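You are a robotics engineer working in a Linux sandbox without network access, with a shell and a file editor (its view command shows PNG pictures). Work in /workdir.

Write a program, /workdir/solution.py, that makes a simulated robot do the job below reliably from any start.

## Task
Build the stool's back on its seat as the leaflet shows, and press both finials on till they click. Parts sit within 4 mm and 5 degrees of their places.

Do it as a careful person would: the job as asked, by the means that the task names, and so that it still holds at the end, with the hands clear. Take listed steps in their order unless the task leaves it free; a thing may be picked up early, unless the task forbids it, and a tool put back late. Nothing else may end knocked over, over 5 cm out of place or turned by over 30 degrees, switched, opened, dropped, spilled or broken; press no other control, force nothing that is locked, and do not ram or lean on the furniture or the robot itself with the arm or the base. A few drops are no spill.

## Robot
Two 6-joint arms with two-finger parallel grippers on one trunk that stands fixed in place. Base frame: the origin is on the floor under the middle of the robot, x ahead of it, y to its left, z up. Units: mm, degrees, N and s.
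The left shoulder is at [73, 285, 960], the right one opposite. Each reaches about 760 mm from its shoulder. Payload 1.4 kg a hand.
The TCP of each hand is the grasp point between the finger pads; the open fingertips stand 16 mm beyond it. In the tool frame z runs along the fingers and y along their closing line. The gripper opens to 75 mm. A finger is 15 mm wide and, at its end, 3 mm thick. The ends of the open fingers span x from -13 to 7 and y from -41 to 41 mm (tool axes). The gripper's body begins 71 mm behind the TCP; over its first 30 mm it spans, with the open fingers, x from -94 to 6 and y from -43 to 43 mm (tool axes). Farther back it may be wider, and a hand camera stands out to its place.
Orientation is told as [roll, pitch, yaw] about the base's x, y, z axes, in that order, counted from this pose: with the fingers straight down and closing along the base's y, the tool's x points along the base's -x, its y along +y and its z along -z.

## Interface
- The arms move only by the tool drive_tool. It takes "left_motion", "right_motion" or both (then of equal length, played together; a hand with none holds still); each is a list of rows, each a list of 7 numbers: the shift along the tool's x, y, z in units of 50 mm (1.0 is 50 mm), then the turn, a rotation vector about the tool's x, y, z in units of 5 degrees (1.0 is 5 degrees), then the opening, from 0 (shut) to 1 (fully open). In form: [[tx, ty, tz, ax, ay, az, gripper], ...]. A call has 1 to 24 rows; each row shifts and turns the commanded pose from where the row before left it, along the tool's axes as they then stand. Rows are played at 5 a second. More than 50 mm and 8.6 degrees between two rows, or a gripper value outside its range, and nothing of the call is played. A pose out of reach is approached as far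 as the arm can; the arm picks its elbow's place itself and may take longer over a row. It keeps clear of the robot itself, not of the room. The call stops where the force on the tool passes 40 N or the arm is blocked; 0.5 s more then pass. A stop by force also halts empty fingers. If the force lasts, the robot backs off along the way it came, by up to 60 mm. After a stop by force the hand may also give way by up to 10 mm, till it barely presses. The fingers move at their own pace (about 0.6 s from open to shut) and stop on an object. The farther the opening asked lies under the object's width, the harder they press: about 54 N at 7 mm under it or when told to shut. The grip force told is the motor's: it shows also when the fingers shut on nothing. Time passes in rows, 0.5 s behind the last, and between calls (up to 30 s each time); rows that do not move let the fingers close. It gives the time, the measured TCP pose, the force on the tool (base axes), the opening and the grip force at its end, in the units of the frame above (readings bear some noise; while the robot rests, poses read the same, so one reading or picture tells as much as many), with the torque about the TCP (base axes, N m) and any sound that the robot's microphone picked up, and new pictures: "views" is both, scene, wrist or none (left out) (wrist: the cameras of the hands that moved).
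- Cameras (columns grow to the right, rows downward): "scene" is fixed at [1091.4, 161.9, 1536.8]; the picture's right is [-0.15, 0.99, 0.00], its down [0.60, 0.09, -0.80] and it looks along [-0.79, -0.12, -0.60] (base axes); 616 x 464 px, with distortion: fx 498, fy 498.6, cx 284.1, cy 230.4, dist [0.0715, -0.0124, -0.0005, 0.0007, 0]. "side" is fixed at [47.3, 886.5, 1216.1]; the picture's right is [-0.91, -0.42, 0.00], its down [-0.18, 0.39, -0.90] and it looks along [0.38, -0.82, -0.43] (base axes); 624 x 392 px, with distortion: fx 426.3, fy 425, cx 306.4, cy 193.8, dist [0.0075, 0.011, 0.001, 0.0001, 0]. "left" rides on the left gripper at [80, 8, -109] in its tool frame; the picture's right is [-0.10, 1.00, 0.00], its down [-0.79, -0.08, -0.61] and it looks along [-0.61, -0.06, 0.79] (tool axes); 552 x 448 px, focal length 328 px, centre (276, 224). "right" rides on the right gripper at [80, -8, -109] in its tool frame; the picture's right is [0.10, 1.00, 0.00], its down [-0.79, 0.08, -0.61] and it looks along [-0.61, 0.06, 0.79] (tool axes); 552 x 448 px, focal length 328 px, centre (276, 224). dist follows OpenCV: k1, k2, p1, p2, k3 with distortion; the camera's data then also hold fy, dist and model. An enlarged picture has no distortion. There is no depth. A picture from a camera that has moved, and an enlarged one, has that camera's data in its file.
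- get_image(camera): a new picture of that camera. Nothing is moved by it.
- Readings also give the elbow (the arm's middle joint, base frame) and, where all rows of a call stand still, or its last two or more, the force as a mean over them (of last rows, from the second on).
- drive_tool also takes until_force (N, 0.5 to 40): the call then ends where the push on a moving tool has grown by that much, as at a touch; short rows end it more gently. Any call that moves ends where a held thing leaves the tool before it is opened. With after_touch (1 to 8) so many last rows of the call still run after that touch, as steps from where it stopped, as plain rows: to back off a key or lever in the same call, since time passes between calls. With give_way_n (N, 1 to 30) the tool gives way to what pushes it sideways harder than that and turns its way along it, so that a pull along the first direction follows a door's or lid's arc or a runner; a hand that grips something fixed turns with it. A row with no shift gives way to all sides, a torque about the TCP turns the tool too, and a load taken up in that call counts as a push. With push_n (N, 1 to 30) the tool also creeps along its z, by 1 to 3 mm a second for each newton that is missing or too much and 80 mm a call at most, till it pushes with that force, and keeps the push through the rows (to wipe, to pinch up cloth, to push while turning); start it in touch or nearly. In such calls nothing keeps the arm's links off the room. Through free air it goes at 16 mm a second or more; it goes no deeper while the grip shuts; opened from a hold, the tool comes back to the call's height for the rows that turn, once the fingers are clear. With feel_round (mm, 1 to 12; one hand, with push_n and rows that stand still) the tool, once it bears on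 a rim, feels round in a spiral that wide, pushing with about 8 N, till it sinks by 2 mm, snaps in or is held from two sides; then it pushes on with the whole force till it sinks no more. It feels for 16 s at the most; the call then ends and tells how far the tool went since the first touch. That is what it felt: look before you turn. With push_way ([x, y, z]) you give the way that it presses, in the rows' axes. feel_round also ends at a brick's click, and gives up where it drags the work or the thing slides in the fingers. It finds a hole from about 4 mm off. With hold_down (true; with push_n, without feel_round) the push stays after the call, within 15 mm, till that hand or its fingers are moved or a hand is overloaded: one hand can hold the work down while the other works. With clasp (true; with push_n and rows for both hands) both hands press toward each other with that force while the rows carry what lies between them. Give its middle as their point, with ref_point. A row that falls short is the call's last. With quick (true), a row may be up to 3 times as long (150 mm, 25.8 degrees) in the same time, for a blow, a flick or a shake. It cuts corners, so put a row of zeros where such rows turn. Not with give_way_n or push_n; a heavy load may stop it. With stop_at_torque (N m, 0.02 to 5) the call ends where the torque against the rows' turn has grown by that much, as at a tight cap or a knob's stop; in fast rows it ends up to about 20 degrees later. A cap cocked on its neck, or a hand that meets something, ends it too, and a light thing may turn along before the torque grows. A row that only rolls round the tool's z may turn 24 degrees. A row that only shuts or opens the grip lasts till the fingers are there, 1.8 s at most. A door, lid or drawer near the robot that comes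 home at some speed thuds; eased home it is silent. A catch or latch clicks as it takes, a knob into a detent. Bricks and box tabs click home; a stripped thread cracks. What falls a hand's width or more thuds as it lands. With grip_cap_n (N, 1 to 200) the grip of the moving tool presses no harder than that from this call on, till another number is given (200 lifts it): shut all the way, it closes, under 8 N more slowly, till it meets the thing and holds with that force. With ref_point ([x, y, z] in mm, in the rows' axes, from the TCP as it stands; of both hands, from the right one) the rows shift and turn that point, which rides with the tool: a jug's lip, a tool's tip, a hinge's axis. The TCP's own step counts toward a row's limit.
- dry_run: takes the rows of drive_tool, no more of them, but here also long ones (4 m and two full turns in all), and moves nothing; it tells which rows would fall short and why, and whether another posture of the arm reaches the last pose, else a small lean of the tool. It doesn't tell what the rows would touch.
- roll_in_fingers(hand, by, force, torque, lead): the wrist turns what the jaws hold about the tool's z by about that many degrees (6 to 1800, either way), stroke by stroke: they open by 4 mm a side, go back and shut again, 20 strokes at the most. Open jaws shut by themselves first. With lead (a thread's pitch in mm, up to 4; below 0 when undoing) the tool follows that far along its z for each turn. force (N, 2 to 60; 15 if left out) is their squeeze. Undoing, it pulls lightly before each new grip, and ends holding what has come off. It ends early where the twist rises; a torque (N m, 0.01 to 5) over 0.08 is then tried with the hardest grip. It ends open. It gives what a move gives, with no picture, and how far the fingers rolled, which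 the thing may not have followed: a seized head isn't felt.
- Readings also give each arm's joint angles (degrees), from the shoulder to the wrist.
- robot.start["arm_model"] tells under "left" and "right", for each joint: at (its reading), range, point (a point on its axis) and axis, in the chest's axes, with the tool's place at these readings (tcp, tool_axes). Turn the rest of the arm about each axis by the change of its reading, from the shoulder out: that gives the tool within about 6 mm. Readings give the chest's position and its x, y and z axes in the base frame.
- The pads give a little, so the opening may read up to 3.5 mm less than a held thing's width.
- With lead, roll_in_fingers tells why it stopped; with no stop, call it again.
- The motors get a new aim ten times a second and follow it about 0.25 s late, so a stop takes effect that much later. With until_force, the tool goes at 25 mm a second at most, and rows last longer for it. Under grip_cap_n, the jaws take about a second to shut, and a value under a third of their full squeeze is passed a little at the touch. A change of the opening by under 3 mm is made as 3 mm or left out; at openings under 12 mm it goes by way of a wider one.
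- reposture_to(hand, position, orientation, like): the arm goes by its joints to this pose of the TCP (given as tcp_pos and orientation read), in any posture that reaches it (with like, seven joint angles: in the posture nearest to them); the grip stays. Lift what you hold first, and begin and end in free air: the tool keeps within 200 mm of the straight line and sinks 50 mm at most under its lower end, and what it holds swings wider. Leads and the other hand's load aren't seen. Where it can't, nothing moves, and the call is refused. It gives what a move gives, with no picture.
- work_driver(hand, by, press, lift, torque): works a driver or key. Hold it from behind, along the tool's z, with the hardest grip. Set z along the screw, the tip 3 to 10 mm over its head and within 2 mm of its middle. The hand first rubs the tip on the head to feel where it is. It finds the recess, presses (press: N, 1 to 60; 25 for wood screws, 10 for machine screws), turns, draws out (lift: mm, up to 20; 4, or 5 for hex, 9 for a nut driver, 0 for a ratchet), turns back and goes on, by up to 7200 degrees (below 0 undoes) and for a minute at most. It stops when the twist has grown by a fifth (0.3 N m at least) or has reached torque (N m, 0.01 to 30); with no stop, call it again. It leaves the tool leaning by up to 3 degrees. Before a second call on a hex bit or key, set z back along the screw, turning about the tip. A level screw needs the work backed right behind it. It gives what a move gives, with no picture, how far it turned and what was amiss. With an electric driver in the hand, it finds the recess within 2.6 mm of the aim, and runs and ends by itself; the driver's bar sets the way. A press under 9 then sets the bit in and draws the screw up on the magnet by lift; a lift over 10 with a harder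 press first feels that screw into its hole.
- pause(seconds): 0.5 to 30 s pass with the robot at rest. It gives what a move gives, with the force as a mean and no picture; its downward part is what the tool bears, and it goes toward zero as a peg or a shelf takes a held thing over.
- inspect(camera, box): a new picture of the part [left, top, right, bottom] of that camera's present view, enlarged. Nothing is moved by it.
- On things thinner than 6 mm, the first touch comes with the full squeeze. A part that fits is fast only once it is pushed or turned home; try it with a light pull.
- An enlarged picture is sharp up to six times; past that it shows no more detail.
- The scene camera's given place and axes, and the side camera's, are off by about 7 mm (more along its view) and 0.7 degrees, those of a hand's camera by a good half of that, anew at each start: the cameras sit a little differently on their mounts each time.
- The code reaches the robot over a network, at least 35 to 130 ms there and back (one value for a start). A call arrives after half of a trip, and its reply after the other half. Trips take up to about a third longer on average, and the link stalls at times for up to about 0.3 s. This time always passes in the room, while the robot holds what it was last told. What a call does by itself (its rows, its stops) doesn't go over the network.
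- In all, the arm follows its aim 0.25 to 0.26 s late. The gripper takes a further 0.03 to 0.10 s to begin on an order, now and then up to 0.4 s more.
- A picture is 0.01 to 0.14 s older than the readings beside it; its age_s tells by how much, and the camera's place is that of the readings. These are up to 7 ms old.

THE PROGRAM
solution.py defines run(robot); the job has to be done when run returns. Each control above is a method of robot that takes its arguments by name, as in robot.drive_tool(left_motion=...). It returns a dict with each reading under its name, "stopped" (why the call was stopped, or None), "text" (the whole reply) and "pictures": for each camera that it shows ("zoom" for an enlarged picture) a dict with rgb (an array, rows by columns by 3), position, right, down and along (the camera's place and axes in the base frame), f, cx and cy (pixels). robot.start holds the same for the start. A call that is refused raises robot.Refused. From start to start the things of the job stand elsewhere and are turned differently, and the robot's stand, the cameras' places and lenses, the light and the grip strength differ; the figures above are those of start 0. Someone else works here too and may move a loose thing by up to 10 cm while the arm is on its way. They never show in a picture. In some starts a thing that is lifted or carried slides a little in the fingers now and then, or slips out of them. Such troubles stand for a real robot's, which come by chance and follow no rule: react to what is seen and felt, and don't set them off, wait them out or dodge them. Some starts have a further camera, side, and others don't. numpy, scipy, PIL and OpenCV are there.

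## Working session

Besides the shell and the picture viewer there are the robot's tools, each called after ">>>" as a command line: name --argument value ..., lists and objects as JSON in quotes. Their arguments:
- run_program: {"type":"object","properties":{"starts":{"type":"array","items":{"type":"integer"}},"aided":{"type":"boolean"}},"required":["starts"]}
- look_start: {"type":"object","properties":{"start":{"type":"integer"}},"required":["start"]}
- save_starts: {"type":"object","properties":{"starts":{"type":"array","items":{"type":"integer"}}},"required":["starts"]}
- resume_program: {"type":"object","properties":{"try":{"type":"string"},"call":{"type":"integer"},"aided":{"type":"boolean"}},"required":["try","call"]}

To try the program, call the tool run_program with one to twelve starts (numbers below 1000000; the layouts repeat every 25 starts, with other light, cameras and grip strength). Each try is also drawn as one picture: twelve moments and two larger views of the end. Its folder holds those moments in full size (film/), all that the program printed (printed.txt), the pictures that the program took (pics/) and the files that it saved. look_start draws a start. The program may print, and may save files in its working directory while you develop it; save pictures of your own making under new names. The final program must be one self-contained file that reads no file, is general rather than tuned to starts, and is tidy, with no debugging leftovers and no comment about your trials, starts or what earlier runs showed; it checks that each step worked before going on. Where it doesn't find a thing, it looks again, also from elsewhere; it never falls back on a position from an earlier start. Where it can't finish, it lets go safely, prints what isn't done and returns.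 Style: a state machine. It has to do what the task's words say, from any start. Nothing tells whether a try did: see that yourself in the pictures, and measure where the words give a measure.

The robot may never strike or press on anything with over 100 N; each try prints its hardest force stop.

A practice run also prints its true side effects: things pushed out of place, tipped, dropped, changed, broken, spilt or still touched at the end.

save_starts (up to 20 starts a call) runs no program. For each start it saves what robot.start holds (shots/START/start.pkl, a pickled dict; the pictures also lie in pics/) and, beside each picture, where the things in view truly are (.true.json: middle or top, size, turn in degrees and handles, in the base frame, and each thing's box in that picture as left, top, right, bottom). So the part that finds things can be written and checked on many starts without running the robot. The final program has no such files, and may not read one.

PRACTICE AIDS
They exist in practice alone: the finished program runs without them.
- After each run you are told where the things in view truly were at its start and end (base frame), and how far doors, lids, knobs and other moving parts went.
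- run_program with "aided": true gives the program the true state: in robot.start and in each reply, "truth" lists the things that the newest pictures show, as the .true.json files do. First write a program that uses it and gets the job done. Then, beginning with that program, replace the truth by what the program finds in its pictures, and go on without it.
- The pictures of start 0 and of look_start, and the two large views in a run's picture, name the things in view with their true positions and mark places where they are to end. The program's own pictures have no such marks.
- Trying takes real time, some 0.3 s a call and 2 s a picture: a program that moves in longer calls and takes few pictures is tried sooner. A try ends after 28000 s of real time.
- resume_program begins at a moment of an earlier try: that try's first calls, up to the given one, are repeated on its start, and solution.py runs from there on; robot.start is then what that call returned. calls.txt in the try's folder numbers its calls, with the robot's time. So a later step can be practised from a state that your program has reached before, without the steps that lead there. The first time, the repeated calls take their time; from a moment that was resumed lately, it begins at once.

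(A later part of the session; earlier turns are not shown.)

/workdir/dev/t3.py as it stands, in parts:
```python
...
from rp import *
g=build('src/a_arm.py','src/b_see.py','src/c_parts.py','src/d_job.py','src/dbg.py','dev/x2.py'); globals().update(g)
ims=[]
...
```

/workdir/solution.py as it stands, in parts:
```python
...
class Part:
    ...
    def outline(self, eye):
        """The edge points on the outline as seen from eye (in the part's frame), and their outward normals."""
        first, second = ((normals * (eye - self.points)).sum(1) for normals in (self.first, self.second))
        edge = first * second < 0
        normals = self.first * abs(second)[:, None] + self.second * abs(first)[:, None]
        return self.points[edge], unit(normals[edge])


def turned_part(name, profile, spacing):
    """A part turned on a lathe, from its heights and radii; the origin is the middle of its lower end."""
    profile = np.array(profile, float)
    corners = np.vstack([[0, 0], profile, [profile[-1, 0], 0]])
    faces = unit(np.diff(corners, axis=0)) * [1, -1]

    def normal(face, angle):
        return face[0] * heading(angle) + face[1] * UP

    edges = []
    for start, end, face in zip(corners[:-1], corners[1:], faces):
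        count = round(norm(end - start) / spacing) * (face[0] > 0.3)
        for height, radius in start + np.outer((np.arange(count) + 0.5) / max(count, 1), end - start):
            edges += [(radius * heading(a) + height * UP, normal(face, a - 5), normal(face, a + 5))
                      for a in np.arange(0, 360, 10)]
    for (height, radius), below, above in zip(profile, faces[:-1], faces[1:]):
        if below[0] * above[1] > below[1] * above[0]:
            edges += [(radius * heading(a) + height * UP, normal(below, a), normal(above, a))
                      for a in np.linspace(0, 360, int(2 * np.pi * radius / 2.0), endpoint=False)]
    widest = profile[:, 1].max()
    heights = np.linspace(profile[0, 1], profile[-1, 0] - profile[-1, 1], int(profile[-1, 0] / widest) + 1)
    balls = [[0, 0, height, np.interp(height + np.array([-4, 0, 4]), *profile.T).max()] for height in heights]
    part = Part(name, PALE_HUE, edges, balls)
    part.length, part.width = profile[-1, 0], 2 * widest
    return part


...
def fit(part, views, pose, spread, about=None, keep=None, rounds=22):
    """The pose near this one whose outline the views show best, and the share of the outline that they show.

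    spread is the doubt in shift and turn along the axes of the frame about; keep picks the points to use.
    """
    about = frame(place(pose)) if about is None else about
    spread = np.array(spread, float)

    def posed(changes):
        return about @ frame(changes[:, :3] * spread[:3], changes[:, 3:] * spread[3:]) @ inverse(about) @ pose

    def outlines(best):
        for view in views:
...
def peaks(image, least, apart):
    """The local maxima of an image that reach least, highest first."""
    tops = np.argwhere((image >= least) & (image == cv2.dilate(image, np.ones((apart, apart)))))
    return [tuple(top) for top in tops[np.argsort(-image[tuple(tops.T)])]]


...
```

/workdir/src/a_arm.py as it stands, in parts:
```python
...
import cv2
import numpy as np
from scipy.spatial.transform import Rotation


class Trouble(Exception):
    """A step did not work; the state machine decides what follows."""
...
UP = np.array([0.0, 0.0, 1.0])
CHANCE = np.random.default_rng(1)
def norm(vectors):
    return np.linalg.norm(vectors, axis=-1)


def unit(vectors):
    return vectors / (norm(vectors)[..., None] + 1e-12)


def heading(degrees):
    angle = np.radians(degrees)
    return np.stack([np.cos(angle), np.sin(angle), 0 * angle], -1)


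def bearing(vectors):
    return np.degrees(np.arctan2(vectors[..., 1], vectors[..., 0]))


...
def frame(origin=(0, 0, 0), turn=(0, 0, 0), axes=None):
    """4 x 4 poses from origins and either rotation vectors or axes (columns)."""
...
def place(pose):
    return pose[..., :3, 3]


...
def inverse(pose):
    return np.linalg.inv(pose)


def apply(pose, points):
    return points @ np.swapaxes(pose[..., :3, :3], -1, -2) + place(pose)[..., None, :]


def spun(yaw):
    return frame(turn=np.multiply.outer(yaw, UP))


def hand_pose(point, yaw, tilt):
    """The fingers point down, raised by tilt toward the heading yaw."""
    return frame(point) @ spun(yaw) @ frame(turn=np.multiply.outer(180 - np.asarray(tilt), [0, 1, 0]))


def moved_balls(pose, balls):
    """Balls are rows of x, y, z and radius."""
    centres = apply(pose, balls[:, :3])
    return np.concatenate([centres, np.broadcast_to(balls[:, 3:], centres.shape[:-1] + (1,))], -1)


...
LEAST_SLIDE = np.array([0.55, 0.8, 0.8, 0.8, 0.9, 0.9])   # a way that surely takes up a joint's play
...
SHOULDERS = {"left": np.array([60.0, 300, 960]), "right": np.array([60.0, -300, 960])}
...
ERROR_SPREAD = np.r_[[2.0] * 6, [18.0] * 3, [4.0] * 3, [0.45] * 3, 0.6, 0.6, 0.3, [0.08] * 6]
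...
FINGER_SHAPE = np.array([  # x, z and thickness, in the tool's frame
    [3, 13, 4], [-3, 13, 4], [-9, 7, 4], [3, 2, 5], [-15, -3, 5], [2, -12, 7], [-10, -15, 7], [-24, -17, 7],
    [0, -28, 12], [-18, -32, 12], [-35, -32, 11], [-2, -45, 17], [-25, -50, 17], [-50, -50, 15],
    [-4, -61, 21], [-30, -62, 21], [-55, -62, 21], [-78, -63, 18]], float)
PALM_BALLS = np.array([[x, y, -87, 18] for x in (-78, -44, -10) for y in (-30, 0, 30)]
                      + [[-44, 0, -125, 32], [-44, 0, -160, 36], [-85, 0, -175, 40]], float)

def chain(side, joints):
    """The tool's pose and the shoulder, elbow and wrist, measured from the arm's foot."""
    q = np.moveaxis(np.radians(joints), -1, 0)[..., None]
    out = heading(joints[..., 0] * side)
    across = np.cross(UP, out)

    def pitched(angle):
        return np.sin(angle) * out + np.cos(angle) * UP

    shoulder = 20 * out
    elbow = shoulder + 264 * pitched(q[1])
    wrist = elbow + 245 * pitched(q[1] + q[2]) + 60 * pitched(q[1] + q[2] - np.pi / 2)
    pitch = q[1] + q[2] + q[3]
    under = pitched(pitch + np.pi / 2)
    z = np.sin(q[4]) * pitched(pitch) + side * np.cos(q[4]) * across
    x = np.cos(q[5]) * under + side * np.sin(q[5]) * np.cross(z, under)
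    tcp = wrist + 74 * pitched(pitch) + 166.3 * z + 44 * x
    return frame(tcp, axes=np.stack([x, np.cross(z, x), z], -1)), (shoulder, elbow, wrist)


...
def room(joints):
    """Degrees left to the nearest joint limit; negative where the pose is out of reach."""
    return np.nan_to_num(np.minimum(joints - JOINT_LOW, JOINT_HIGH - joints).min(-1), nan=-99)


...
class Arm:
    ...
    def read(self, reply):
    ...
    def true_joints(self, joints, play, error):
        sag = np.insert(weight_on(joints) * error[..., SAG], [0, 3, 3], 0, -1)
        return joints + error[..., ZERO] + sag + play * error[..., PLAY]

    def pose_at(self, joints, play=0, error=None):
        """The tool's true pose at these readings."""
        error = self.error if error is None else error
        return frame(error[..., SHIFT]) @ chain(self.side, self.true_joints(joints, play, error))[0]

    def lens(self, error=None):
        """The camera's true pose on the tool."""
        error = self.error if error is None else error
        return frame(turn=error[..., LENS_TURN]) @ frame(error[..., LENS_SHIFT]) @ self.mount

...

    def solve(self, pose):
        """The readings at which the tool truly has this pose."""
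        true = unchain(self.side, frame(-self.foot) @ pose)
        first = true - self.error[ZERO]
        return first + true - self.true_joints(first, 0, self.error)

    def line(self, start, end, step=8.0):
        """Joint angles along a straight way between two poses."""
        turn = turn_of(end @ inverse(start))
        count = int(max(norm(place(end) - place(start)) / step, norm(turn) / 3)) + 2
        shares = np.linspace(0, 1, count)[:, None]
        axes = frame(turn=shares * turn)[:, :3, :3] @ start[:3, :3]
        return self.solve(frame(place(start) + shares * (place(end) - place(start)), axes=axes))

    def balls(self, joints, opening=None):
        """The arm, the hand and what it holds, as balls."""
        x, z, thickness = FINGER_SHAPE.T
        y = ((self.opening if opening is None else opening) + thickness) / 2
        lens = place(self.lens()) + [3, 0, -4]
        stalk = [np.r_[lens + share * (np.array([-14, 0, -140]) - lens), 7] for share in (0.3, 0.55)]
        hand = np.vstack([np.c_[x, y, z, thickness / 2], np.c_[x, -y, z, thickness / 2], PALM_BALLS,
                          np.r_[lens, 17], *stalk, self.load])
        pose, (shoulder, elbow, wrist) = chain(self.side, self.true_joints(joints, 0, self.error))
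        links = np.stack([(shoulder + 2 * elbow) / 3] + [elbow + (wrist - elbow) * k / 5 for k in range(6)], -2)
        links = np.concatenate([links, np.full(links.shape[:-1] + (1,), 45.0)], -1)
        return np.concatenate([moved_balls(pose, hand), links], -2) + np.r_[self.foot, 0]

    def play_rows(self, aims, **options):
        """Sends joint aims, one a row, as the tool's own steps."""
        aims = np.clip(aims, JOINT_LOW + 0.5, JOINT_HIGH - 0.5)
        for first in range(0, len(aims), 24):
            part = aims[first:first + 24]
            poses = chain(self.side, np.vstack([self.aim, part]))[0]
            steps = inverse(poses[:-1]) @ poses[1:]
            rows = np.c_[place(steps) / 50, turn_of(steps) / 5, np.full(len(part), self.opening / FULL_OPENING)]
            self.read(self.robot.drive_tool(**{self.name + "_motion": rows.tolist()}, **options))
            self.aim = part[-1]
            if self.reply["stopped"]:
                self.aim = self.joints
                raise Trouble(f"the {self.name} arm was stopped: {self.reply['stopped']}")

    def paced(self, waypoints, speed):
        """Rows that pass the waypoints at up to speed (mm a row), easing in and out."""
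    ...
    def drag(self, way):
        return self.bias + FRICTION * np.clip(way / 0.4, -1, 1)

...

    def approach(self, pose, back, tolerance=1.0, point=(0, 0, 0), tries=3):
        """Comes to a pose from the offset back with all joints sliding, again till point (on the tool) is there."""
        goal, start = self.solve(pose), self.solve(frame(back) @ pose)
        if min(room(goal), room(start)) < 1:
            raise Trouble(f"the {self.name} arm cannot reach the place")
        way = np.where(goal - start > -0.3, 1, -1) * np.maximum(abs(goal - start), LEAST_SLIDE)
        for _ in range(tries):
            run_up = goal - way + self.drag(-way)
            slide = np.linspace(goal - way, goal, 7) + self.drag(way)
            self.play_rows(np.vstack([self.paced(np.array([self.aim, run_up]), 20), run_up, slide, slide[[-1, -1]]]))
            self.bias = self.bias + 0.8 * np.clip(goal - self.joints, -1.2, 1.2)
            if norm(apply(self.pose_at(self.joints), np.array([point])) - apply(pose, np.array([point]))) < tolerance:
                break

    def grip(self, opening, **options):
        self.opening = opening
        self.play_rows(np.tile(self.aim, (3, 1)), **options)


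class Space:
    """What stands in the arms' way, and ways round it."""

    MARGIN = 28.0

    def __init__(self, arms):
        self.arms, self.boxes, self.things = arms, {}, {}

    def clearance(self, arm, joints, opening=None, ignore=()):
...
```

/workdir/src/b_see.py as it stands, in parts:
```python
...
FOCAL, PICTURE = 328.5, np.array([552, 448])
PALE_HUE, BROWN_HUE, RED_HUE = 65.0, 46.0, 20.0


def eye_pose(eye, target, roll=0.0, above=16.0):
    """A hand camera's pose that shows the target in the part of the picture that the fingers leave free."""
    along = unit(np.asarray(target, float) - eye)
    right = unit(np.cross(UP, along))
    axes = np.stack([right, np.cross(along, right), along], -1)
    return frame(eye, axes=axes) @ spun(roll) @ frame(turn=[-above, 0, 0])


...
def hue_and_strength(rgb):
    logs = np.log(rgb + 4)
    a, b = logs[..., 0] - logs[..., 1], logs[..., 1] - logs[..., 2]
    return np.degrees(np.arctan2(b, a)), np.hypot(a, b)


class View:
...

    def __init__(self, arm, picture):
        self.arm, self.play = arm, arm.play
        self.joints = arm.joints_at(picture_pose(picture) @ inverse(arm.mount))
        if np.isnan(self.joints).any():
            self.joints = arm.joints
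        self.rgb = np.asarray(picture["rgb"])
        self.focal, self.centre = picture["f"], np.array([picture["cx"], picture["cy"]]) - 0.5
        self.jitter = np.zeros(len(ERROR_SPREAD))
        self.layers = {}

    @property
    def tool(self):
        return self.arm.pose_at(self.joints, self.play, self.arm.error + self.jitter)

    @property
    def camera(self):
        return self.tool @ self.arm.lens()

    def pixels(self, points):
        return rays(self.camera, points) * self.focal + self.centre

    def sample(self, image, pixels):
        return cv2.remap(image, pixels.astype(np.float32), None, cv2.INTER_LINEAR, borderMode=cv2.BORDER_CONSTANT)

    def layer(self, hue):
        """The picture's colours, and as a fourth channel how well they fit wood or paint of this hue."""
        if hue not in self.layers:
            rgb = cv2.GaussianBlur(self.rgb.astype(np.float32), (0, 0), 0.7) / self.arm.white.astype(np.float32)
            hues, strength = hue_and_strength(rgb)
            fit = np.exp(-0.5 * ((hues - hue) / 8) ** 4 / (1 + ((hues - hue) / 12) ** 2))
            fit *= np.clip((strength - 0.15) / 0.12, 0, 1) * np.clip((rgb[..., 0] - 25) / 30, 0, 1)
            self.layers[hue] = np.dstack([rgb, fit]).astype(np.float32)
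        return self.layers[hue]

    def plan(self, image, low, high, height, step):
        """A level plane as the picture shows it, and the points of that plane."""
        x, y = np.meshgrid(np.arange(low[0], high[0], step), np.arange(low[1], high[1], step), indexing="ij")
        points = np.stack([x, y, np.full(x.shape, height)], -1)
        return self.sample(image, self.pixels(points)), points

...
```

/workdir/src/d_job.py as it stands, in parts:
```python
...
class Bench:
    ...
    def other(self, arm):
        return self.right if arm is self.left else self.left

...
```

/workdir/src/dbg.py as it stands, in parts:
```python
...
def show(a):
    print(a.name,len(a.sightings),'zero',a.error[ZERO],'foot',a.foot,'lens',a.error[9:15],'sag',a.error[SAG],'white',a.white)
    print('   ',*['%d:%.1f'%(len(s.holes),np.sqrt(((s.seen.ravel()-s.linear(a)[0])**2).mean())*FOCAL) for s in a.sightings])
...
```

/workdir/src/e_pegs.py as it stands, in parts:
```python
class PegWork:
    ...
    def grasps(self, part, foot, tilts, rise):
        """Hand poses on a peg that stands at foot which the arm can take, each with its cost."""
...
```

View /workdir/tmp/a.png

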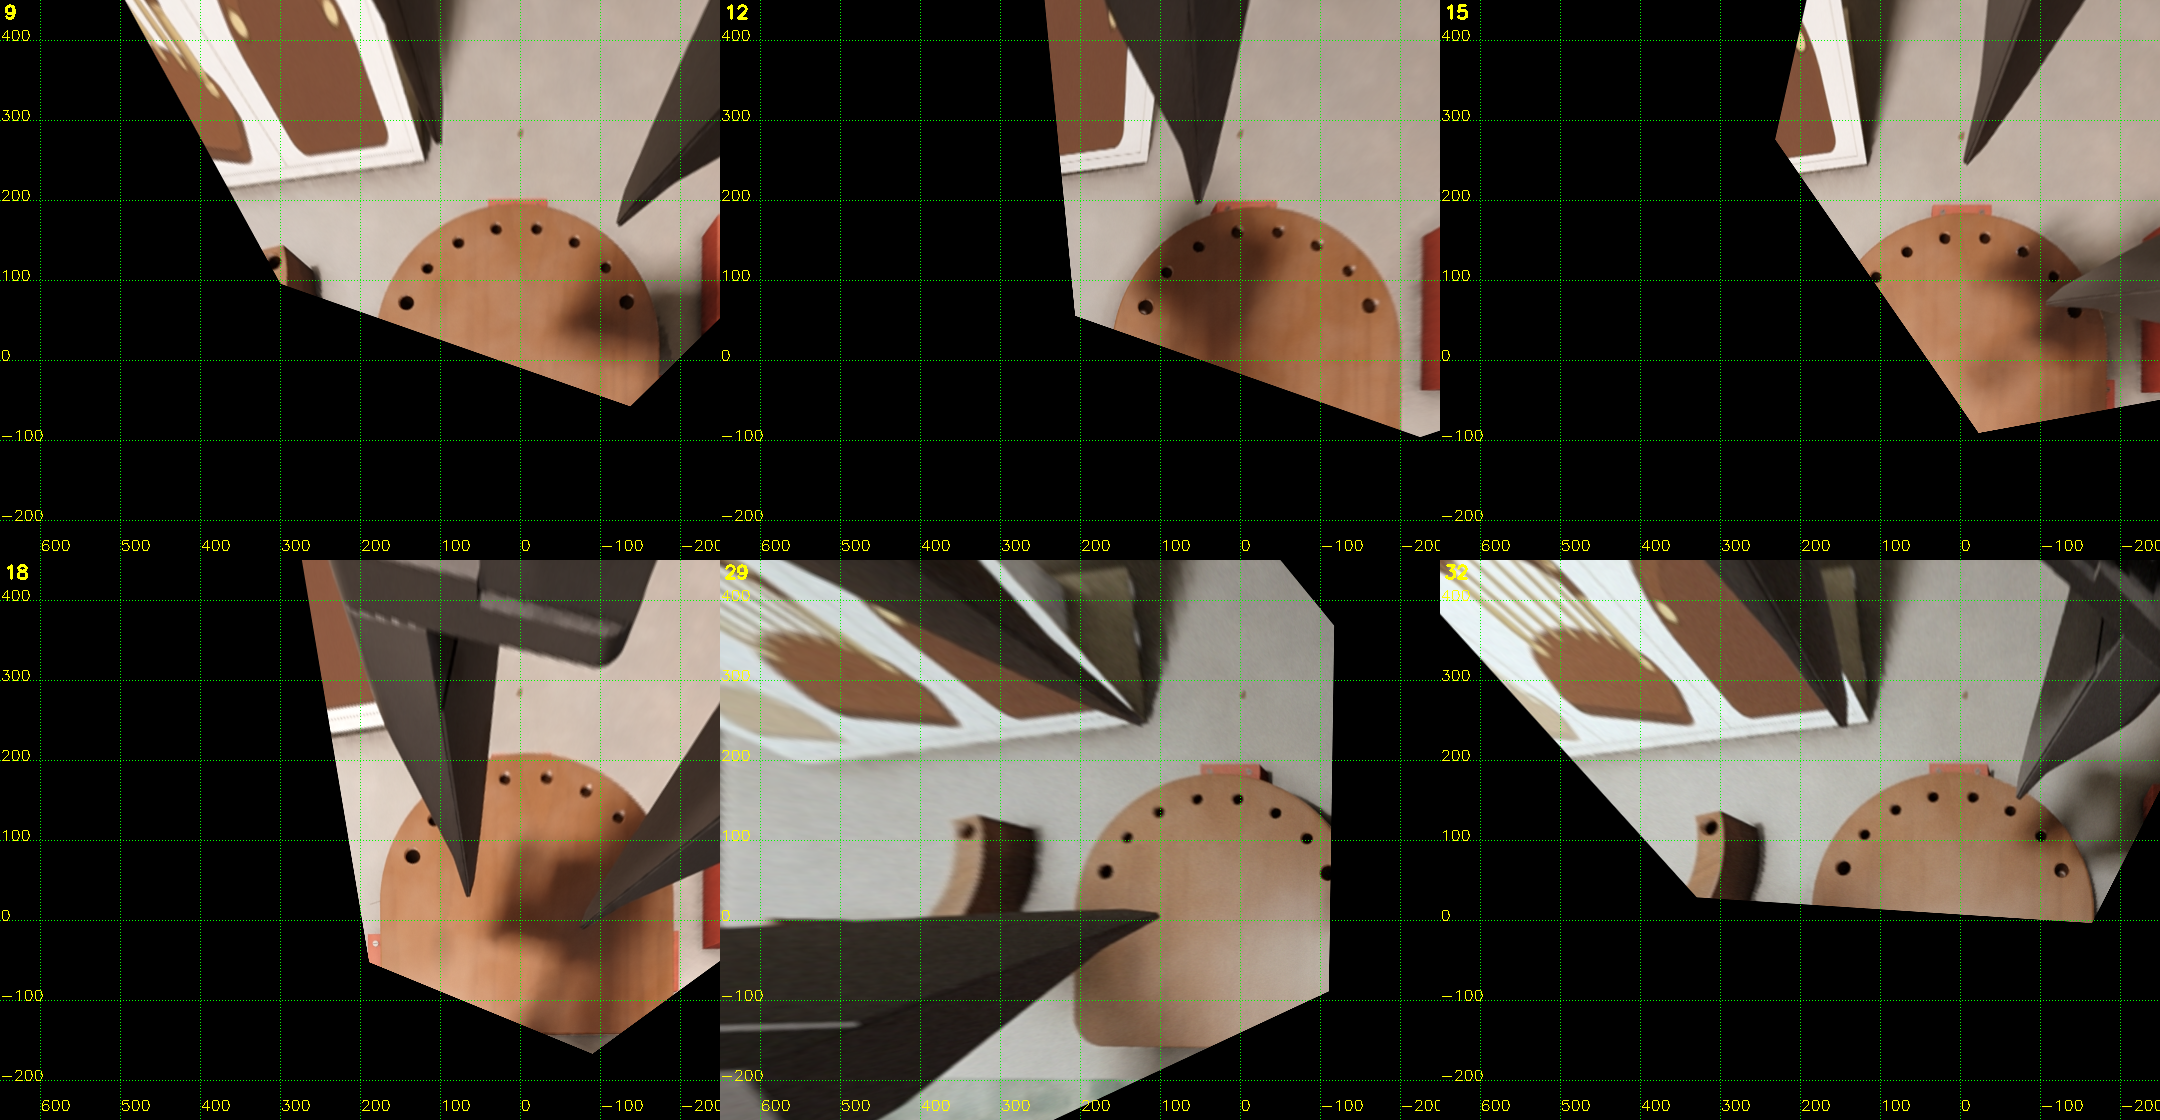

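```bash
cd /workdir; python - <<'E'
s=open('src/a_arm.py').read()
s=s[:s.index('class Space:')]
s=s.replace("import numpy as np\nfrom scipy.spatial.transform","import numpy as np\nfrom scipy.spatial.distance import cdist\nfrom scipy.spatial.transform")
s=s.replace('''def spun(yaw):''','''def at(pose, point):
    return pose[..., :3, :3] @ np.asarray(point, float) + place(pose)


def lean(pose):
    return np.degrees(np.arccos(np.clip(pose[..., 2, 2], -1, 1)))


def spun(yaw):''')
# hand balls as a function of their own
old=s[s.index('    def balls(self, joints'):s.index('    def play_rows')]
new='''    def balls(self, joints, opening=None):
        """The hand (fingers first), what it holds and the arm, as balls."""
        hand = np.vstack([hand_balls(self.gape if opening is None else opening, place(self.lens())), self.load])
        pose, (shoulder, elbow, wrist) = chain(self.side, self.true_joints(joints, 0, self.error))
        links = np.stack([(shoulder + 2 * elbow) / 3] + [elbow + (wrist - elbow) * k / 5 for k in range(6)], -2)
        links = np.concatenate([links, np.full(links.shape[:-1] + (1,), 45.0)], -1)
        return np.concatenate([moved_balls(pose, hand), links], -2) + np.r_[self.foot, 0]

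'''
s=s.replace(old,new)
s=s.replace('''    def solve(self, pose):''','''    @property
    def gape(self):
        return max(self.opening, self.width)

    def solve(self, pose):''')
s=s.replace('''def chain(side, joints):''','''def hand_balls(opening, lens=(80, 0, -109)):
    """The hand and its camera as balls in the tool's frame; the two fingers come first, row by row."""
    x, z, thickness = np.repeat(FINGER_SHAPE, 2, 0).T
    y = (opening + thickness) / 2 * np.tile([1, -1], len(FINGER_SHAPE))
    camera = np.add(lens, [3, 0, -4])
    stalk = [np.r_[camera + share * (np.array([-14, 0, -140]) - camera), 7] for share in (0.3, 0.55)]
    return np.vstack([np.c_[x, y, z, thickness / 2], PALM_BALLS, np.r_[camera, 17], *stalk])


def chain(side, joints):''')
old=s[s.index('    def approach('):s.index('    def grip(')]
new='''    def approach(self, pose, back, tolerance, points=((0, 0, 0),), tries=3):
        """Comes to a pose from the offset back with all joints sliding; again till the tool's points are in line."""
        goal, start, points = self.solve(pose), self.solve(frame(back) @ pose), np.array(points, float)
        if min(room(goal), room(start)) < 1:
            raise Trouble(f"the {self.name} arm cannot reach the place")
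        way = np.where(goal - start > -0.3, 1, -1) * np.maximum(abs(goal - start), LEAST_SLIDE)
        for _ in range(tries):
            run_up = goal - way + self.drag(-way)
            slide = np.linspace(goal - way, goal, 7) + self.drag(way)
            self.play_rows(np.vstack([self.paced(np.array([self.aim, run_up]), 20), run_up, slide, slide[[-1, -1]]]))
            self.bias = self.bias + 0.5 * np.clip(goal - self.joints, -1.2, 1.2)
            misses = apply(self.pose_at(self.joints), points) - apply(pose, points)
            if norm(misses - 0.7 * np.outer(misses @ unit(back), unit(back))).max() < tolerance:
                break

'''
s=s.replace(old,new)
s+='''# ------------------------------------------------------------------------------------ free space

def box(low, high, rounding=0.0):
    """An upright box between two corners, with rounded upright edges."""
    return np.array(low, float), np.array(high, float), rounding


def box_distance(points, boxes):
    least = np.full(points.shape[:-1], 200.0)
    for low, high, rounding in boxes:
        outside = np.maximum(low - points, points - high) + [rounding, rounding, 0]
        level = norm(np.maximum(outside[..., :2], 0)) + np.minimum(outside[..., :2].max(-1), 0) - rounding
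        rise = outside[..., 2]
        least = np.minimum(least, np.hypot(level.clip(0), rise.clip(0)) + np.maximum(level, rise).clip(None, 0))
    return least


def ball_distance(points, groups, reach=80.0):
    flat = points.reshape(-1, 3)
    least = np.full(len(flat), reach)
    for balls in groups:
        low, high = (balls[:, :3] - balls[:, 3:]).min(0), (balls[:, :3] + balls[:, 3:]).max(0)
        near = np.flatnonzero(((flat > low - reach) & (flat < high + reach)).all(1))
        for some in np.array_split(near, len(near) // 30000 + 1):
            least[some] = np.minimum(least[some], (cdist(flat[some], balls[:, :3]) - balls[:, 3]).min(1))
    return least.reshape(points.shape[:-1])


def in_sight(eye, points, boxes, groups):
    """Whether no box and no ball lies between the eye and each point."""
    ways = eye[..., None, :] - points
    marks = np.minimum(np.r_[2, 6, np.arange(11, 130, 5), np.arange(130, 400, 12)], norm(ways)[..., None] - 30)
    samples = points[..., None, :] + marks[..., None] * unit(ways)[..., None, :]
    return (box_distance(samples, boxes).min(-1) > -1) & (ball_distance(samples[..., 2:, :], groups, 1.0).min(-1) > 0)


class Space:
    """What stands in the arms' way, and ways round it."""

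    MARGIN = 28.0

    def __init__(self, arms):
        self.arms, self.boxes, self.things = arms, {}, {}

    def ground(self, points):
        """The height of the top on which something would lie at each point."""
        heights = np.full(points.shape[:-1], -np.inf)
        for low, high, rounding in self.boxes.values():
            if high[2] <= 0:
                over = box_distance(points * [1, 1, 0] + high * UP, [(low, high, rounding)]) <= 0
                heights = np.where(over, np.maximum(heights, high[2]), heights)
        return heights

    def screens(self, ignore=()):
        """The boxes and balls that may hide something from a camera."""
        hands = [arm.balls(arm.joints)[:len(hand_balls(0))] for arm in self.arms]
        for hand in hands:
            hand[:2 * len(FINGER_SHAPE), 3] += 4
        things = [balls * [1, 1, 1, 0.8] for name, balls in self.things.items() if name not in ignore]
        return [each for name, each in self.boxes.items() if not name.startswith("unseen")], hands + things

    def clearance(self, arm, joints, opening=None, ignore=()):
        """For each set of joint angles, the gap between the arm and what is nearest."""
        balls = arm.balls(joints, opening)
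        plinth = box(*(arm.foot - SHOULDERS[arm.name] + np.array([[-200, -480, 0], [145, 480, 895]])))
        boxes = [plinth] + [each for name, each in self.boxes.items() if name not in ignore]
        groups = [other.balls(other.joints) + [0, 0, 0, 8] for other in self.arms
                  if other is not arm and other.name not in ignore]
        groups += [thing for name, thing in self.things.items() if name not in ignore]
        to_boxes = box_distance(balls[..., :3], boxes) - balls[..., 3]
        to_boxes[..., :10] *= 3  # the fingertips may come close to a top
        return np.minimum(to_boxes, ball_distance(balls[..., :3], groups) - balls[..., 3]).min(-1)

    def route(self, arm, goal):
        """Waypoints to the goal: straight if that is clear, else the shortest clear detour."""
        ends = np.array([arm.joints, goal])
        poses, end_gaps = arm.pose_at(ends), self.clearance(arm, ends)

        def slack(vias):
            joints = arm.paced(np.vstack([ends[0], *vias, goal]), 22)
            from_ends = norm(place(arm.pose_at(joints))[:, None] - place(poses))
            need = np.minimum((end_gaps - 3 + 0.15 * from_ends).min(1), self.MARGIN)
            return (self.clearance(arm, joints) - need).min()

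        def length(vias):
            return (norm(np.diff(np.vstack([ends[0], *vias, goal]), axis=0) * [8, 8, 6, 3, 3, 1.5])).sum()

        detours = [np.zeros((0, 6))]
        for scale in (20, 40, 70, 100, 140, 180, 230):
            for _ in range(30):
                shifts = scale * (CHANCE.normal(size=(2, 3)) * 0.35 + UP * CHANCE.uniform(0, 1.4, (2, 1)))
                shifts += unit(arm.foot - place(poses)) * scale * CHANCE.uniform(0, 1.2, (2, 1))
                vias = arm.solve(frame(shifts) @ poses)
                vias = vias[(room(vias) > 4) & (CHANCE.random(2) < 0.85)]
                detours += [vias] if len(vias) else []
        best = -np.inf, None
        for vias in sorted(detours, key=length):
            best = max(best, (slack(vias), vias), key=lambda pair: pair[0])
            if best[0] >= 0:
                break
        if best[0] < -0.4 * self.MARGIN:
            raise Trouble(f"the {arm.name} arm finds no clear way")
        return np.vstack([best[1], goal])
'''
open('src/a_arm.py','w').write(s)

s=open('src/b_see.py').read()
s=s.replace("PALE_HUE, BROWN_HUE, RED_HUE = 65.0, 46.0, 20.0\n",
'''HUES = {"pale": (32, 62, 80, 88), "brown": (22, 31, 52, 64), "red": (-20, -10, 25, 32)}  # rising, full, fading
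''')
s=s.replace('''    along = unit(np.asarray(target, float) - eye)
''','''    along = unit(target - eye)
''').replace("@ spun(roll) @ frame(turn=[-above, 0, 0])","@ spun(roll) @ frame(turn=np.multiply.outer(above, [-1, 0, 0]))")
s=s.replace("def eye_pose(eye, target, roll=0.0, above=16.0):","def eye_pose(eye, target, roll, above):")
s=s.replace('''    def __init__(self, arm, picture):
        self.arm, self.play = arm, arm.play''','''    def __init__(self, arm, picture, screens):
        self.arm, self.play, self.screens = arm, arm.play, screens''')
s=s.replace('''        self.jitter = np.zeros(len(ERROR_SPREAD))
        self.layers = {}''','''        self.jitter, self.correction = np.zeros(len(ERROR_SPREAD)), np.eye(4)
        self.layers = {}''')
s=s.replace('''    @property
    def tool(self):
        return self.arm.pose_at(self.joints, self.play, self.arm.error + self.jitter)

    @property
    def camera(self):
        return self.tool @ self.arm.lens()
''','''    @property
    def camera(self):
        tool = self.arm.pose_at(self.joints, self.play, self.arm.error + self.jitter)
        return self.correction @ tool @ self.arm.lens()
''')
s=s.replace('''    def sample(self, image, pixels):''','''    def frames(self, points):
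        pixels = self.pixels(points)
        return ((pixels > 2) & (pixels < np.subtract(self.rgb.shape[1::-1], 3))).all(-1)

    def shows(self, points):
        return self.frames(points) & in_sight(place(self.camera), points, *self.screens)

    def sample(self, image, pixels):''')
old=s[s.index('    def layer(self, hue)'):s.index('    def plan(')]
new='''    def layer(self, tint):
        """The picture's colours, and as a fourth channel how well they fit wood or paint of this tint."""
        if tint not in self.layers:
            rgb = cv2.GaussianBlur(self.rgb.astype(np.float32), (0, 0), 0.7) / self.arm.white.astype(np.float32)
            hues, strength = hue_and_strength(rgb)
            hues = np.where(self.rgb[..., 0] > 248, np.minimum(hues, 72), hues)
            likeness = np.interp(hues, HUES[tint], [0, 1, 1, 0]) * np.interp(strength, [0.17, 0.28], [0, 1])
            likeness *= np.interp(rgb[..., 0] - rgb[..., 2], [8, 18], [0, 1])
            self.layers[tint] = np.dstack([rgb, likeness]).astype(np.float32)
        return self.layers[tint]

'''
s=s.replace(old,new)
open('src/b_see.py','w').write(s)
E
cat > src/c_parts.py <<'E'


# ------------------------------------------------------------------------------------------- parts

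class Part:
    """A kind of part. Its shape is points on its edges, each with the normals of the two faces that meet there."""

    def __init__(self, name, tint, edges, balls):
        self.name, self.tint, self.edges, self.balls = name, tint, np.array(edges, float), np.array(balls, float)
        self.middle = self.balls[:, :3].mean(0)
        self.turned, self.width = False, 0.0
        self.lying = np.eye(4)                # its pose when it lies on a top with its middle over the origin
        self.probes = np.zeros((0, 7))        # centre, radius and direction of slices, for a quick search
        self.grasps = np.zeros((0, 4, 4))     # tool poses in the part's frame
        self.grasp_costs, self.last_grasp_costs = np.zeros(0), np.zeros(0)

    def outline(self, eye):
        """The edge points on the outline as seen from eye (in the part's frame), and their outward normals."""
        points, *faces = np.moveaxis(self.edges, 1, 0)
        first, second = ((normals * (eye - points)).sum(1) for normals in faces)
        normals = faces[0] * abs(second)[:, None] + faces[1] * abs(first)[:, None]
        return points[first * second < 0], unit(normals[first * second < 0])

    def lay(self, pitch, height):
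        turned = frame(turn=[0, pitch, 0])
        self.lying = frame(-at(turned, self.middle) * [1, 1, 0] + height * UP) @ turned

    def allow(self, grasps, costs, last_costs):
        """Keeps the grasps in which the part is clear of the palm and the camera."""
        body = moved_balls(grasps, hand_balls(self.width)[2 * len(FINGER_SHAPE):])
        clear = (ball_distance(body[..., :3], [self.balls]) - body[..., 3]).min(-1) > 0
        self.grasps, self.grasp_costs, self.last_grasp_costs = grasps[clear], costs[clear], last_costs[clear]

    def twins(self, pose):
        """The poses that look the same as this one and are worth trying for a grasp."""
        if not self.turned:
            return pose[None]
        if lean(pose) < 35:
            return pose @ spun(np.arange(0, 360, 7.5))
        return pose @ spun(bearing(pose[2, :3]) + np.array([0, 180, -14, 14, 166, 194]))


def combinations(*choices):
    return [grid.ravel() for grid in np.meshgrid(*choices)]


def turned_part(name, profile, spacing):
    """A part turned on a lathe, from its heights and radii; the origin is the middle of its lower end."""
    profile = np.array(profile, float)
    corners = np.vstack([[0, 0], profile, [profile[-1, 0], 0]])
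    faces = unit(np.diff(corners, axis=0)) * [1, -1]

    def normal(face, angle):
        return face[0] * heading(angle) + face[1] * UP

    edges = []
    for start, end, face in zip(corners[:-1], corners[1:], faces):
        count = round(norm(end - start) / spacing) * (face[0] > 0.3)
        for height, radius in start + np.outer((np.arange(count) + 0.5) / max(count, 1), end - start):
            edges += [(radius * heading(a) + height * UP, normal(face, a - 5), normal(face, a + 5))
                      for a in np.arange(0, 360, 10)]
    for (height, radius), below, above in zip(profile, faces[:-1], faces[1:]):
        if below[0] * above[1] > below[1] * above[0]:
            edges += [(radius * heading(a) + height * UP, normal(below, a), normal(above, a))
                      for a in np.linspace(0, 360, int(2 * np.pi * radius / 1.5), endpoint=False)]
    widest = profile[:, 1].max()
    heights = np.linspace(profile[0, 1], profile[-1, 0] - profile[-1, 1], int(profile[-1, 0] / widest) + 1)
    balls = [[0, 0, height, np.interp(height + np.array([-4, 0, 4]), *profile.T).max()] for height in heights]
    part = Part(name, "pale", edges, balls)
    part.turned = True
    return part


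def make_peg(name, profile, width, belly):
    part = turned_part(name, profile, 4.5)
    part.width = width
    part.lay(90, width / 2)
    part.probes = np.array([np.r_[ball, way * UP] for ball in part.balls[::2] for way in (1, -1)])
    heights, depths, tilts = combinations([belly, belly + 30], [0, 9], np.arange(-86, 87, 4))
    costs = (heights > belly) * 3.0 + depths / 4
    part.allow(hand_pose(np.outer(heights, UP), 0, tilts) @ frame(np.outer(-depths, UP)), costs,
               np.where((tilts > 45) & (tilts < 80), ((tilts - 56) / 7) ** 2, np.inf))
    return part


def make_finial():
    ball = [(22 - 15 * np.cos(angle), 15 * np.sin(angle)) for angle in np.radians(np.arange(40, 175, 12))]
    part = turned_part("finial", [(0, 11), (4, 11), (8, 8.5)] + ball, 3.0)
    part.width, part.middle, part.balls = 30.0, 22 * UP, np.array([[0, 0, 22, 15], [0, 0, 7, 10.0]])
    part.lay(79, 10.8)
    part.probes = np.array([np.r_[part.balls[0], way] for way in np.vstack([heading(np.arange(0, 360, 45)), UP, -UP])])
    tilts, depths = combinations(np.arange(-60, 130, 5), [1, 5])
    part.allow(hand_pose(part.middle, 0, tilts) @ frame(np.outer(-depths, UP)), depths / 3,
               np.where((tilts >= 0) & (tilts <= 45), ((tilts - 12) / 12) ** 2, np.inf))
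    return part


def make_rail(inner=117.0, outer=147.0, span=75.0, height=32.0):
    """The origin is the middle of its arc, level with its underside."""
    edges, levels = [], np.arange(2, height, 4)
    for radius, out in ((inner, -1), (outer, 1)):
        for a in np.linspace(-span, span, 51):
            edges += [(radius * heading(a) + z * UP, out * heading(a), up * UP) for z, up in ((0, -1), (height, 1))]
            edges += [(radius * heading(a) + z * UP, out * heading(a - 1.5), out * heading(a + 1.5))
                      for z in levels if out > 0]
    for a in (-span, span):
        end = heading(a + np.sign(a) * 90)
        edges += [(radius * heading(a) + z * UP, end, up * UP)
                  for radius in np.arange(inner + 2, outer, 3) for z, up in ((0, -1), (height, 1))]
        edges += [(radius * heading(a) + z * UP, end, out * heading(a))
                  for radius, out in ((inner, -1), (outer, 1)) for z in np.arange(1.5, height, 3)]
    angles = np.linspace(6 - span, span - 6, 19)
    part = Part("rail", "brown", edges, np.c_[132 * heading(angles) + height / 2 * UP, np.full(19, 18.0)])
    part.width, part.middle = outer - inner, np.array([88.6, 0, height / 2])
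    part.lay(0, 0)
    part.probes = np.array([np.r_[ball[:3], 20, heading(a + way)] for ball, a in zip(part.balls, angles) for way in (90, -90)])
    angles, ways, tilts = combinations(np.arange(-50, 51, 5), [90, -90], np.arange(-20, 46, 5))
    part.allow(hand_pose(132 * heading(angles) + 20 * UP, angles + ways, tilts), (angles / 25) ** 2, (tilts / 40) ** 2)
    return part


def joined(pieces):
    """Parts in their places, as one shape."""
    edges = [part.edges @ pose[:3, :3].T + np.outer([1, 0, 0], place(pose)) for part, pose in pieces]
    return Part("group", pieces[0][0].tint, np.vstack(edges), np.vstack([moved_balls(pose, part.balls) for part, pose in pieces]))


SPINDLE = make_peg("spindle", [(0, 6), (24, 6), (52, 8.5), (68, 8.5), (144, 5), (158, 5), (164, 2.75)], 17, 64)
POST = make_peg("post", [(0, 8), (22, 8), (22, 12), (36, 12), (42.5, 9.5), (59, 12), (88, 12), (134, 9.5), (142, 13),
                         (150, 13), (150, 8), (180, 8), (183, 6.5), (183, 5), (191, 5), (194, 3.5)], 24, 72)
FINIAL, RAIL = make_finial(), make_rail()
RACK_TOP, RACK_FLOOR = -3.0, -23.0
PLAIN, SURE = 0.35, 0.55  # the share of its outline at which a part counts as seen, and as seen beyond doubt


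def edge_scores(view, part, poses, points, normals, reach):
    """How well the picture shows an edge of this part at each point, for each pose; and where it is too dark."""
    local = (inverse(view.camera) @ poses).astype(np.float32)
    spots = apply(local, points.astype(np.float32))
    turned = normals.astype(np.float32) @ local[:, :3, :3].transpose(0, 2, 1)
    tangents = spots[..., :2] / np.maximum(spots[..., 2:], 1)
    pixels, outward = tangents * view.focal + view.centre, unit(turned[..., :2] - tangents * turned[..., 2:])
    deep, inner, outer, far = (view.sample(view.layer(part.tint), pixels + way * outward)
                               for way in (-reach - 1.5, -reach, reach, reach + 1.5))
    step = np.log((inner[..., :3] + 12) / (outer[..., :3] + 12))
    mean = step.mean(-1, keepdims=True)
    contrast = np.sqrt(0.3 * mean[..., 0] ** 2 + 1.5 * ((step - mean) ** 2).sum(-1))
    fading = np.clip((deep[..., 3] - far[..., 3]) / 0.3, -1, 1)
    scores = np.minimum(deep[..., 3] / 0.3, 1) * (0.7 * contrast / (contrast + 0.15) + 0.3 * fading)
    dark = (deep[..., 0] < 45) & (deep[..., 3] < 0.15)
    return np.where(dark, 0.25, scores), dark


def fit(part, views, pose, spread, about=None, rounds=20):
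    """The pose near this one whose outline the views show best, and the share of the outline that they show.

    spread is the doubt in shift and turn along the axes of the frame about.
    """
    about = frame(at(pose, part.middle)) if about is None else about
    spread = np.array(spread, float)

    def posed(changes):
        return about @ frame(changes[:, :3] * spread[:3], changes[:, 3:] * spread[3:]) @ inverse(about) @ pose

    def outlines(best):
        for view in views:
            points, normals = part.outline(place(inverse(best) @ view.camera))
            shown = view.shows(apply(best, points))
            if shown.sum() > 5:
                yield view, points[shown], normals[shown]

    def ranked(changes, shown, reach):
        poses, worth = posed(changes), -0.25 * (changes ** 2).sum(1)
        for view, points, normals in shown:
            worth += edge_scores(view, part, poses, points, normals, reach)[0].sum(1)
        return changes[np.argsort(-worth)]

    trials = np.vstack([np.zeros(6), 1.2 * CHANCE.normal(size=(60 * rounds, 6))]) * (spread > 0)
    lines = (np.eye(6)[spread > 0, None] * np.linspace(-1, 1, 17)[:, None] ** 3).reshape(-1, 6) * 2
    for number, reach in enumerate(np.geomspace(3.5, 1.0, rounds)):
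        if number % 4 == 0:
            shown = list(outlines(posed(trials[:1])[0]))
        elite = ranked(trials, shown, reach)[:max(12, 40 - 2 * number)]
        a, b, c = elite[CHANCE.integers(len(elite), size=(3, 110))]
        noise = CHANCE.normal(size=a.shape) * (CHANCE.random(a.shape) < 0.35) * 0.6 * 0.85 ** number * (spread > 0)
        trials = np.vstack([elite, a + CHANCE.uniform(0, 0.9, (len(a), 1)) * (b - c) + noise]
                           + [elite[0] + lines] * (number % 3 == 1))
    best = posed(trials[:4].mean(0)[None])
    results = [edge_scores(view, part, best, points, normals, 1.5) for view, points, normals in outlines(best[0])]
    good = sum((scores > 0.38).sum() for scores, _ in results)
    return best[0], good / (sum((1 - 0.7 * dark).sum() for _, dark in results) + 5)


def peaks(image, least, apart):
    """The local maxima of an image that reach least, highest first."""
    tops = np.argwhere((image >= least) & (image == cv2.dilate(image, np.ones((apart, apart)))))
    return [tuple(top) for top in tops[np.argsort(-image[tuple(tops.T)])]]


def find_pegs(views, low, high):
    """The spindles and posts that stand in the rack between two corners, as part and pose, the plainest first."""
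    columns = []
    for height in np.arange(12, 130, 13):
        plans = [view.plan(view.layer("pale"), low, high, height, 2.0) for view in views]
        pale = [np.where(plan[..., 0] < 40, 0.5, np.minimum(plan[..., 3] / 0.6, 1)) for plan, _ in plans]
        columns.append(np.prod(np.array(pale) + 0.05, 0) ** (1.5 / len(views)))
    standing, points = cv2.GaussianBlur(np.mean(columns, 0).astype(np.float32), (0, 0), 1.5), plans[0][1]
    pegs = []
    for spot in peaks(standing, 0.5, 19)[:14]:
        foot = frame(np.r_[points[spot][:2], RACK_FLOOR])
        trials = [fit(part, views, foot, [3, 3, 1, 0.8, 0.8, 0], rounds=10) + (part,) for part in (SPINDLE, POST)]
        pegs.append(max(trials, key=lambda trial: trial[1]))
    return [(part, frame(np.r_[at(pose, part.middle)[:2], RACK_FLOOR]))
            for pose, quality, part in sorted(pegs, key=lambda peg: -peg[1]) if quality > PLAIN]


def find_red_blocks(views, low, high, step=3.0):
    """The corners of the red things on the table (the rack and the seat's stops), the largest first."""
    votes = []
    for view in views:
        (red, points), (pale, _) = (view.plan(view.layer(tint), low, high, -9.0, step) for tint in ("red", "pale"))
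        votes.append(np.where((red[..., 3] < 0.5) & ((red[..., 0] < 75) | (pale[..., 3] > 0.5)), 0, 2 * red[..., 3] - 1))
    red = cv2.GaussianBlur(np.sum(votes, 0).astype(np.float32), (0, 0), 1.0) > 0.4
    _, _, stats, _ = cv2.connectedComponentsWithStats(cv2.morphologyEx(red.astype(np.uint8), cv2.MORPH_OPEN, np.ones((3, 3))))
    return [(points[top, left, :2], points[top + rows - 1, left + columns - 1, :2])
            for left, top, columns, rows, area in sorted(stats[1:], key=lambda row: -row[4]) if area * step ** 2 > 300]


def find_lying(part, view, space, low, high):
    """Poses in which the view seems to show this part lying on a top, with their quality, the best first."""
    step = 8.0 if part is RAIL else 4.0
    x, y = combinations(np.arange(low[0], high[0], step), np.arange(low[1], high[1], step))
    spots = np.c_[x, y, 0 * x]
    spots[:, 2] = space.ground(spots)
    turns = spun(np.arange(0, 360, 360 if part is FINIAL else 8)) @ part.lying
    eye, likeness = place(view.camera), view.layer(part.tint)[..., 3].copy()
    core = apply(turns, part.probes[[len(part.probes) // 2], :3])[:, 0]
    likely = np.nonzero(view.sample(likeness, view.pixels(spots + core[:, None])) > 0.3)
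    poses, scores = frame(spots[likely[1]]) @ turns[likely[0]], [np.zeros(0)]
    for some in np.array_split(poses, len(poses) // 20000 + 1) if len(poses) else []:
        centres = apply(some, part.probes[:, :3])
        across = unit(np.cross(part.probes[:, 4:] @ some[:, :3, :3].transpose(0, 2, 1), centres - eye))
        inner, outer = (view.sample(likeness, view.pixels(centres + across * reach[:, None]))
                        for reach in (0.5 * part.probes[:, 3], part.probes[:, 3] + 5))
        scores.append(np.minimum(inner - outer, 0.5).mean(1))
    scores, found = np.concatenate(scores), []
    for _ in range(12):
        if len(found) == 4 or not len(scores) or scores.max() < 0.12:
            break
        pose = poses[scores.argmax()]
        scores[norm(at(poses, part.middle) - at(pose, part.middle)) < 25] = 0
        if view.shows(apply(pose, part.probes[:, :3] + UP)).mean() > 0.5:
            found.append(settle(part, [view], pose, rounds=10))
    return sorted((pair for pair in found if pair[1] > PLAIN), key=lambda pair: -pair[1])


def settle(part, views, pose, rounds=20):
    """Fits a part that rests on a top near this pose; a finial may have rolled, fallen or stood up, a peg lie either way."""
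    middle = at(pose, part.middle)
    about = frame(middle) @ spun(bearing(pose[:3, 2]))
    if part is RAIL:
        return fit(part, views, pose, [6, 6, 2, 0.5, 0.5, 4], rounds=rounds)
    if part is FINIAL:
        ground = middle * [1, 1, 0] + (middle[2] - (22 if lean(pose) < 35 else 15)) * UP
        trials = [(frame(ground), [5, 5, 1.5, 0, 0, 0])]
        trials += [(frame(ground) @ spun(yaw) @ part.lying, [5, 5, 1.5, 0, 0, 25]) for yaw in range(0, 360, 60)]
        pose, spread = max(((fit(part, views, guess, spread, rounds=8), spread) for guess, spread in trials),
                           key=lambda trial: trial[0][1])
        return fit(part, views, pose[0], np.array(spread) / 2, rounds=rounds)
    leaning = len(views) > 1
    return max((fit(part, views, about @ spun(yaw) @ inverse(about) @ pose, [8, 4, 2 + 6 * leaning, 0, 1.5 + 5 * leaning, 5],
                    about, rounds) for yaw in (0, 180)), key=lambda trial: trial[1])
E
git diff --stat 2>/dev/null; python - <<'E'
import time,glob
t=time.time(); g={}; exec(''.join(open(f).read() for f in ['/workdir/src/a_arm.py','/workdir/src/b_see.py','/workdir/src/c_parts.py']),g); print(time.time()-t)
for n in ('SPINDLE','POST','FINIAL','RAIL'):
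    p=g[n]; print(n,len(p.edges),len(p.balls),len(p.grasps),p.middle,(p.last_grasp_costs<99).sum(), g['at'](p.lying,p.middle))
    if p.turned: print(sorted(set((round(G[2,3]),round(180-g['lean'](G))) for G in p.grasps[p.last_grasp_costs<99])))
E
```

```text
1.1571156978607178
SPINDLE 1422 20 147 [ 0.     0.    83.625] 35 [0.  0.  8.5]
[(64, 50), (64, 54), (64, 58), (64, 62), (64, 66), (64, 70), (64, 74), (64, 78), (66, 74), (66, 78), (67, 70), (68, 62), (68, 66), (69, 54), (69, 58), (70, 46), (70, 50), (94, 46), (94, 50), (94, 54), (94, 58), (94, 62), (94, 66), (94, 70), (94, 74), (94, 78), (96, 74), (96, 78), (97, 70), (98, 62), (98, 66), (99, 54), (99, 58), (100, 46), (100, 50)]
POST 2055 15 122 [ 0.    0.   99.25] 33 [ 0.  0. 12.]
[(72, 54), (72, 58), (72, 62), (72, 66), (72, 70), (72, 74), (72, 78), (74, 74), (74, 78), (75, 70), (76, 62), (76, 66), (77, 54), (77, 58), (78, 50), (102, 46), (102, 50), (102, 54), (102, 58), (102, 62), (102, 66), (102, 70), (102, 74), (102, 78), (104, 74), (104, 78), (105, 70), (106, 62), (106, 66), (107, 54), (107, 58), (108, 46), (108, 50)]
FINIAL 1099 2 76 [ 0.  0. 22.] 20 [ 0.         0.        14.9977979]
[(23, 0), (23, 5), (23, 10), (23, 15), (23, 20), (23, 25), (23, 30), (23, 35), (23, 40), (23, 45), (26, 30), (26, 35), (26, 40), (26, 45), (27, 0), (27, 5), (27, 10), (27, 15), (27, 20), (27, 25)]
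RAIL 696 19 588 [88.6  0.  16. ] 588 [ 0.  0. 16.]
```

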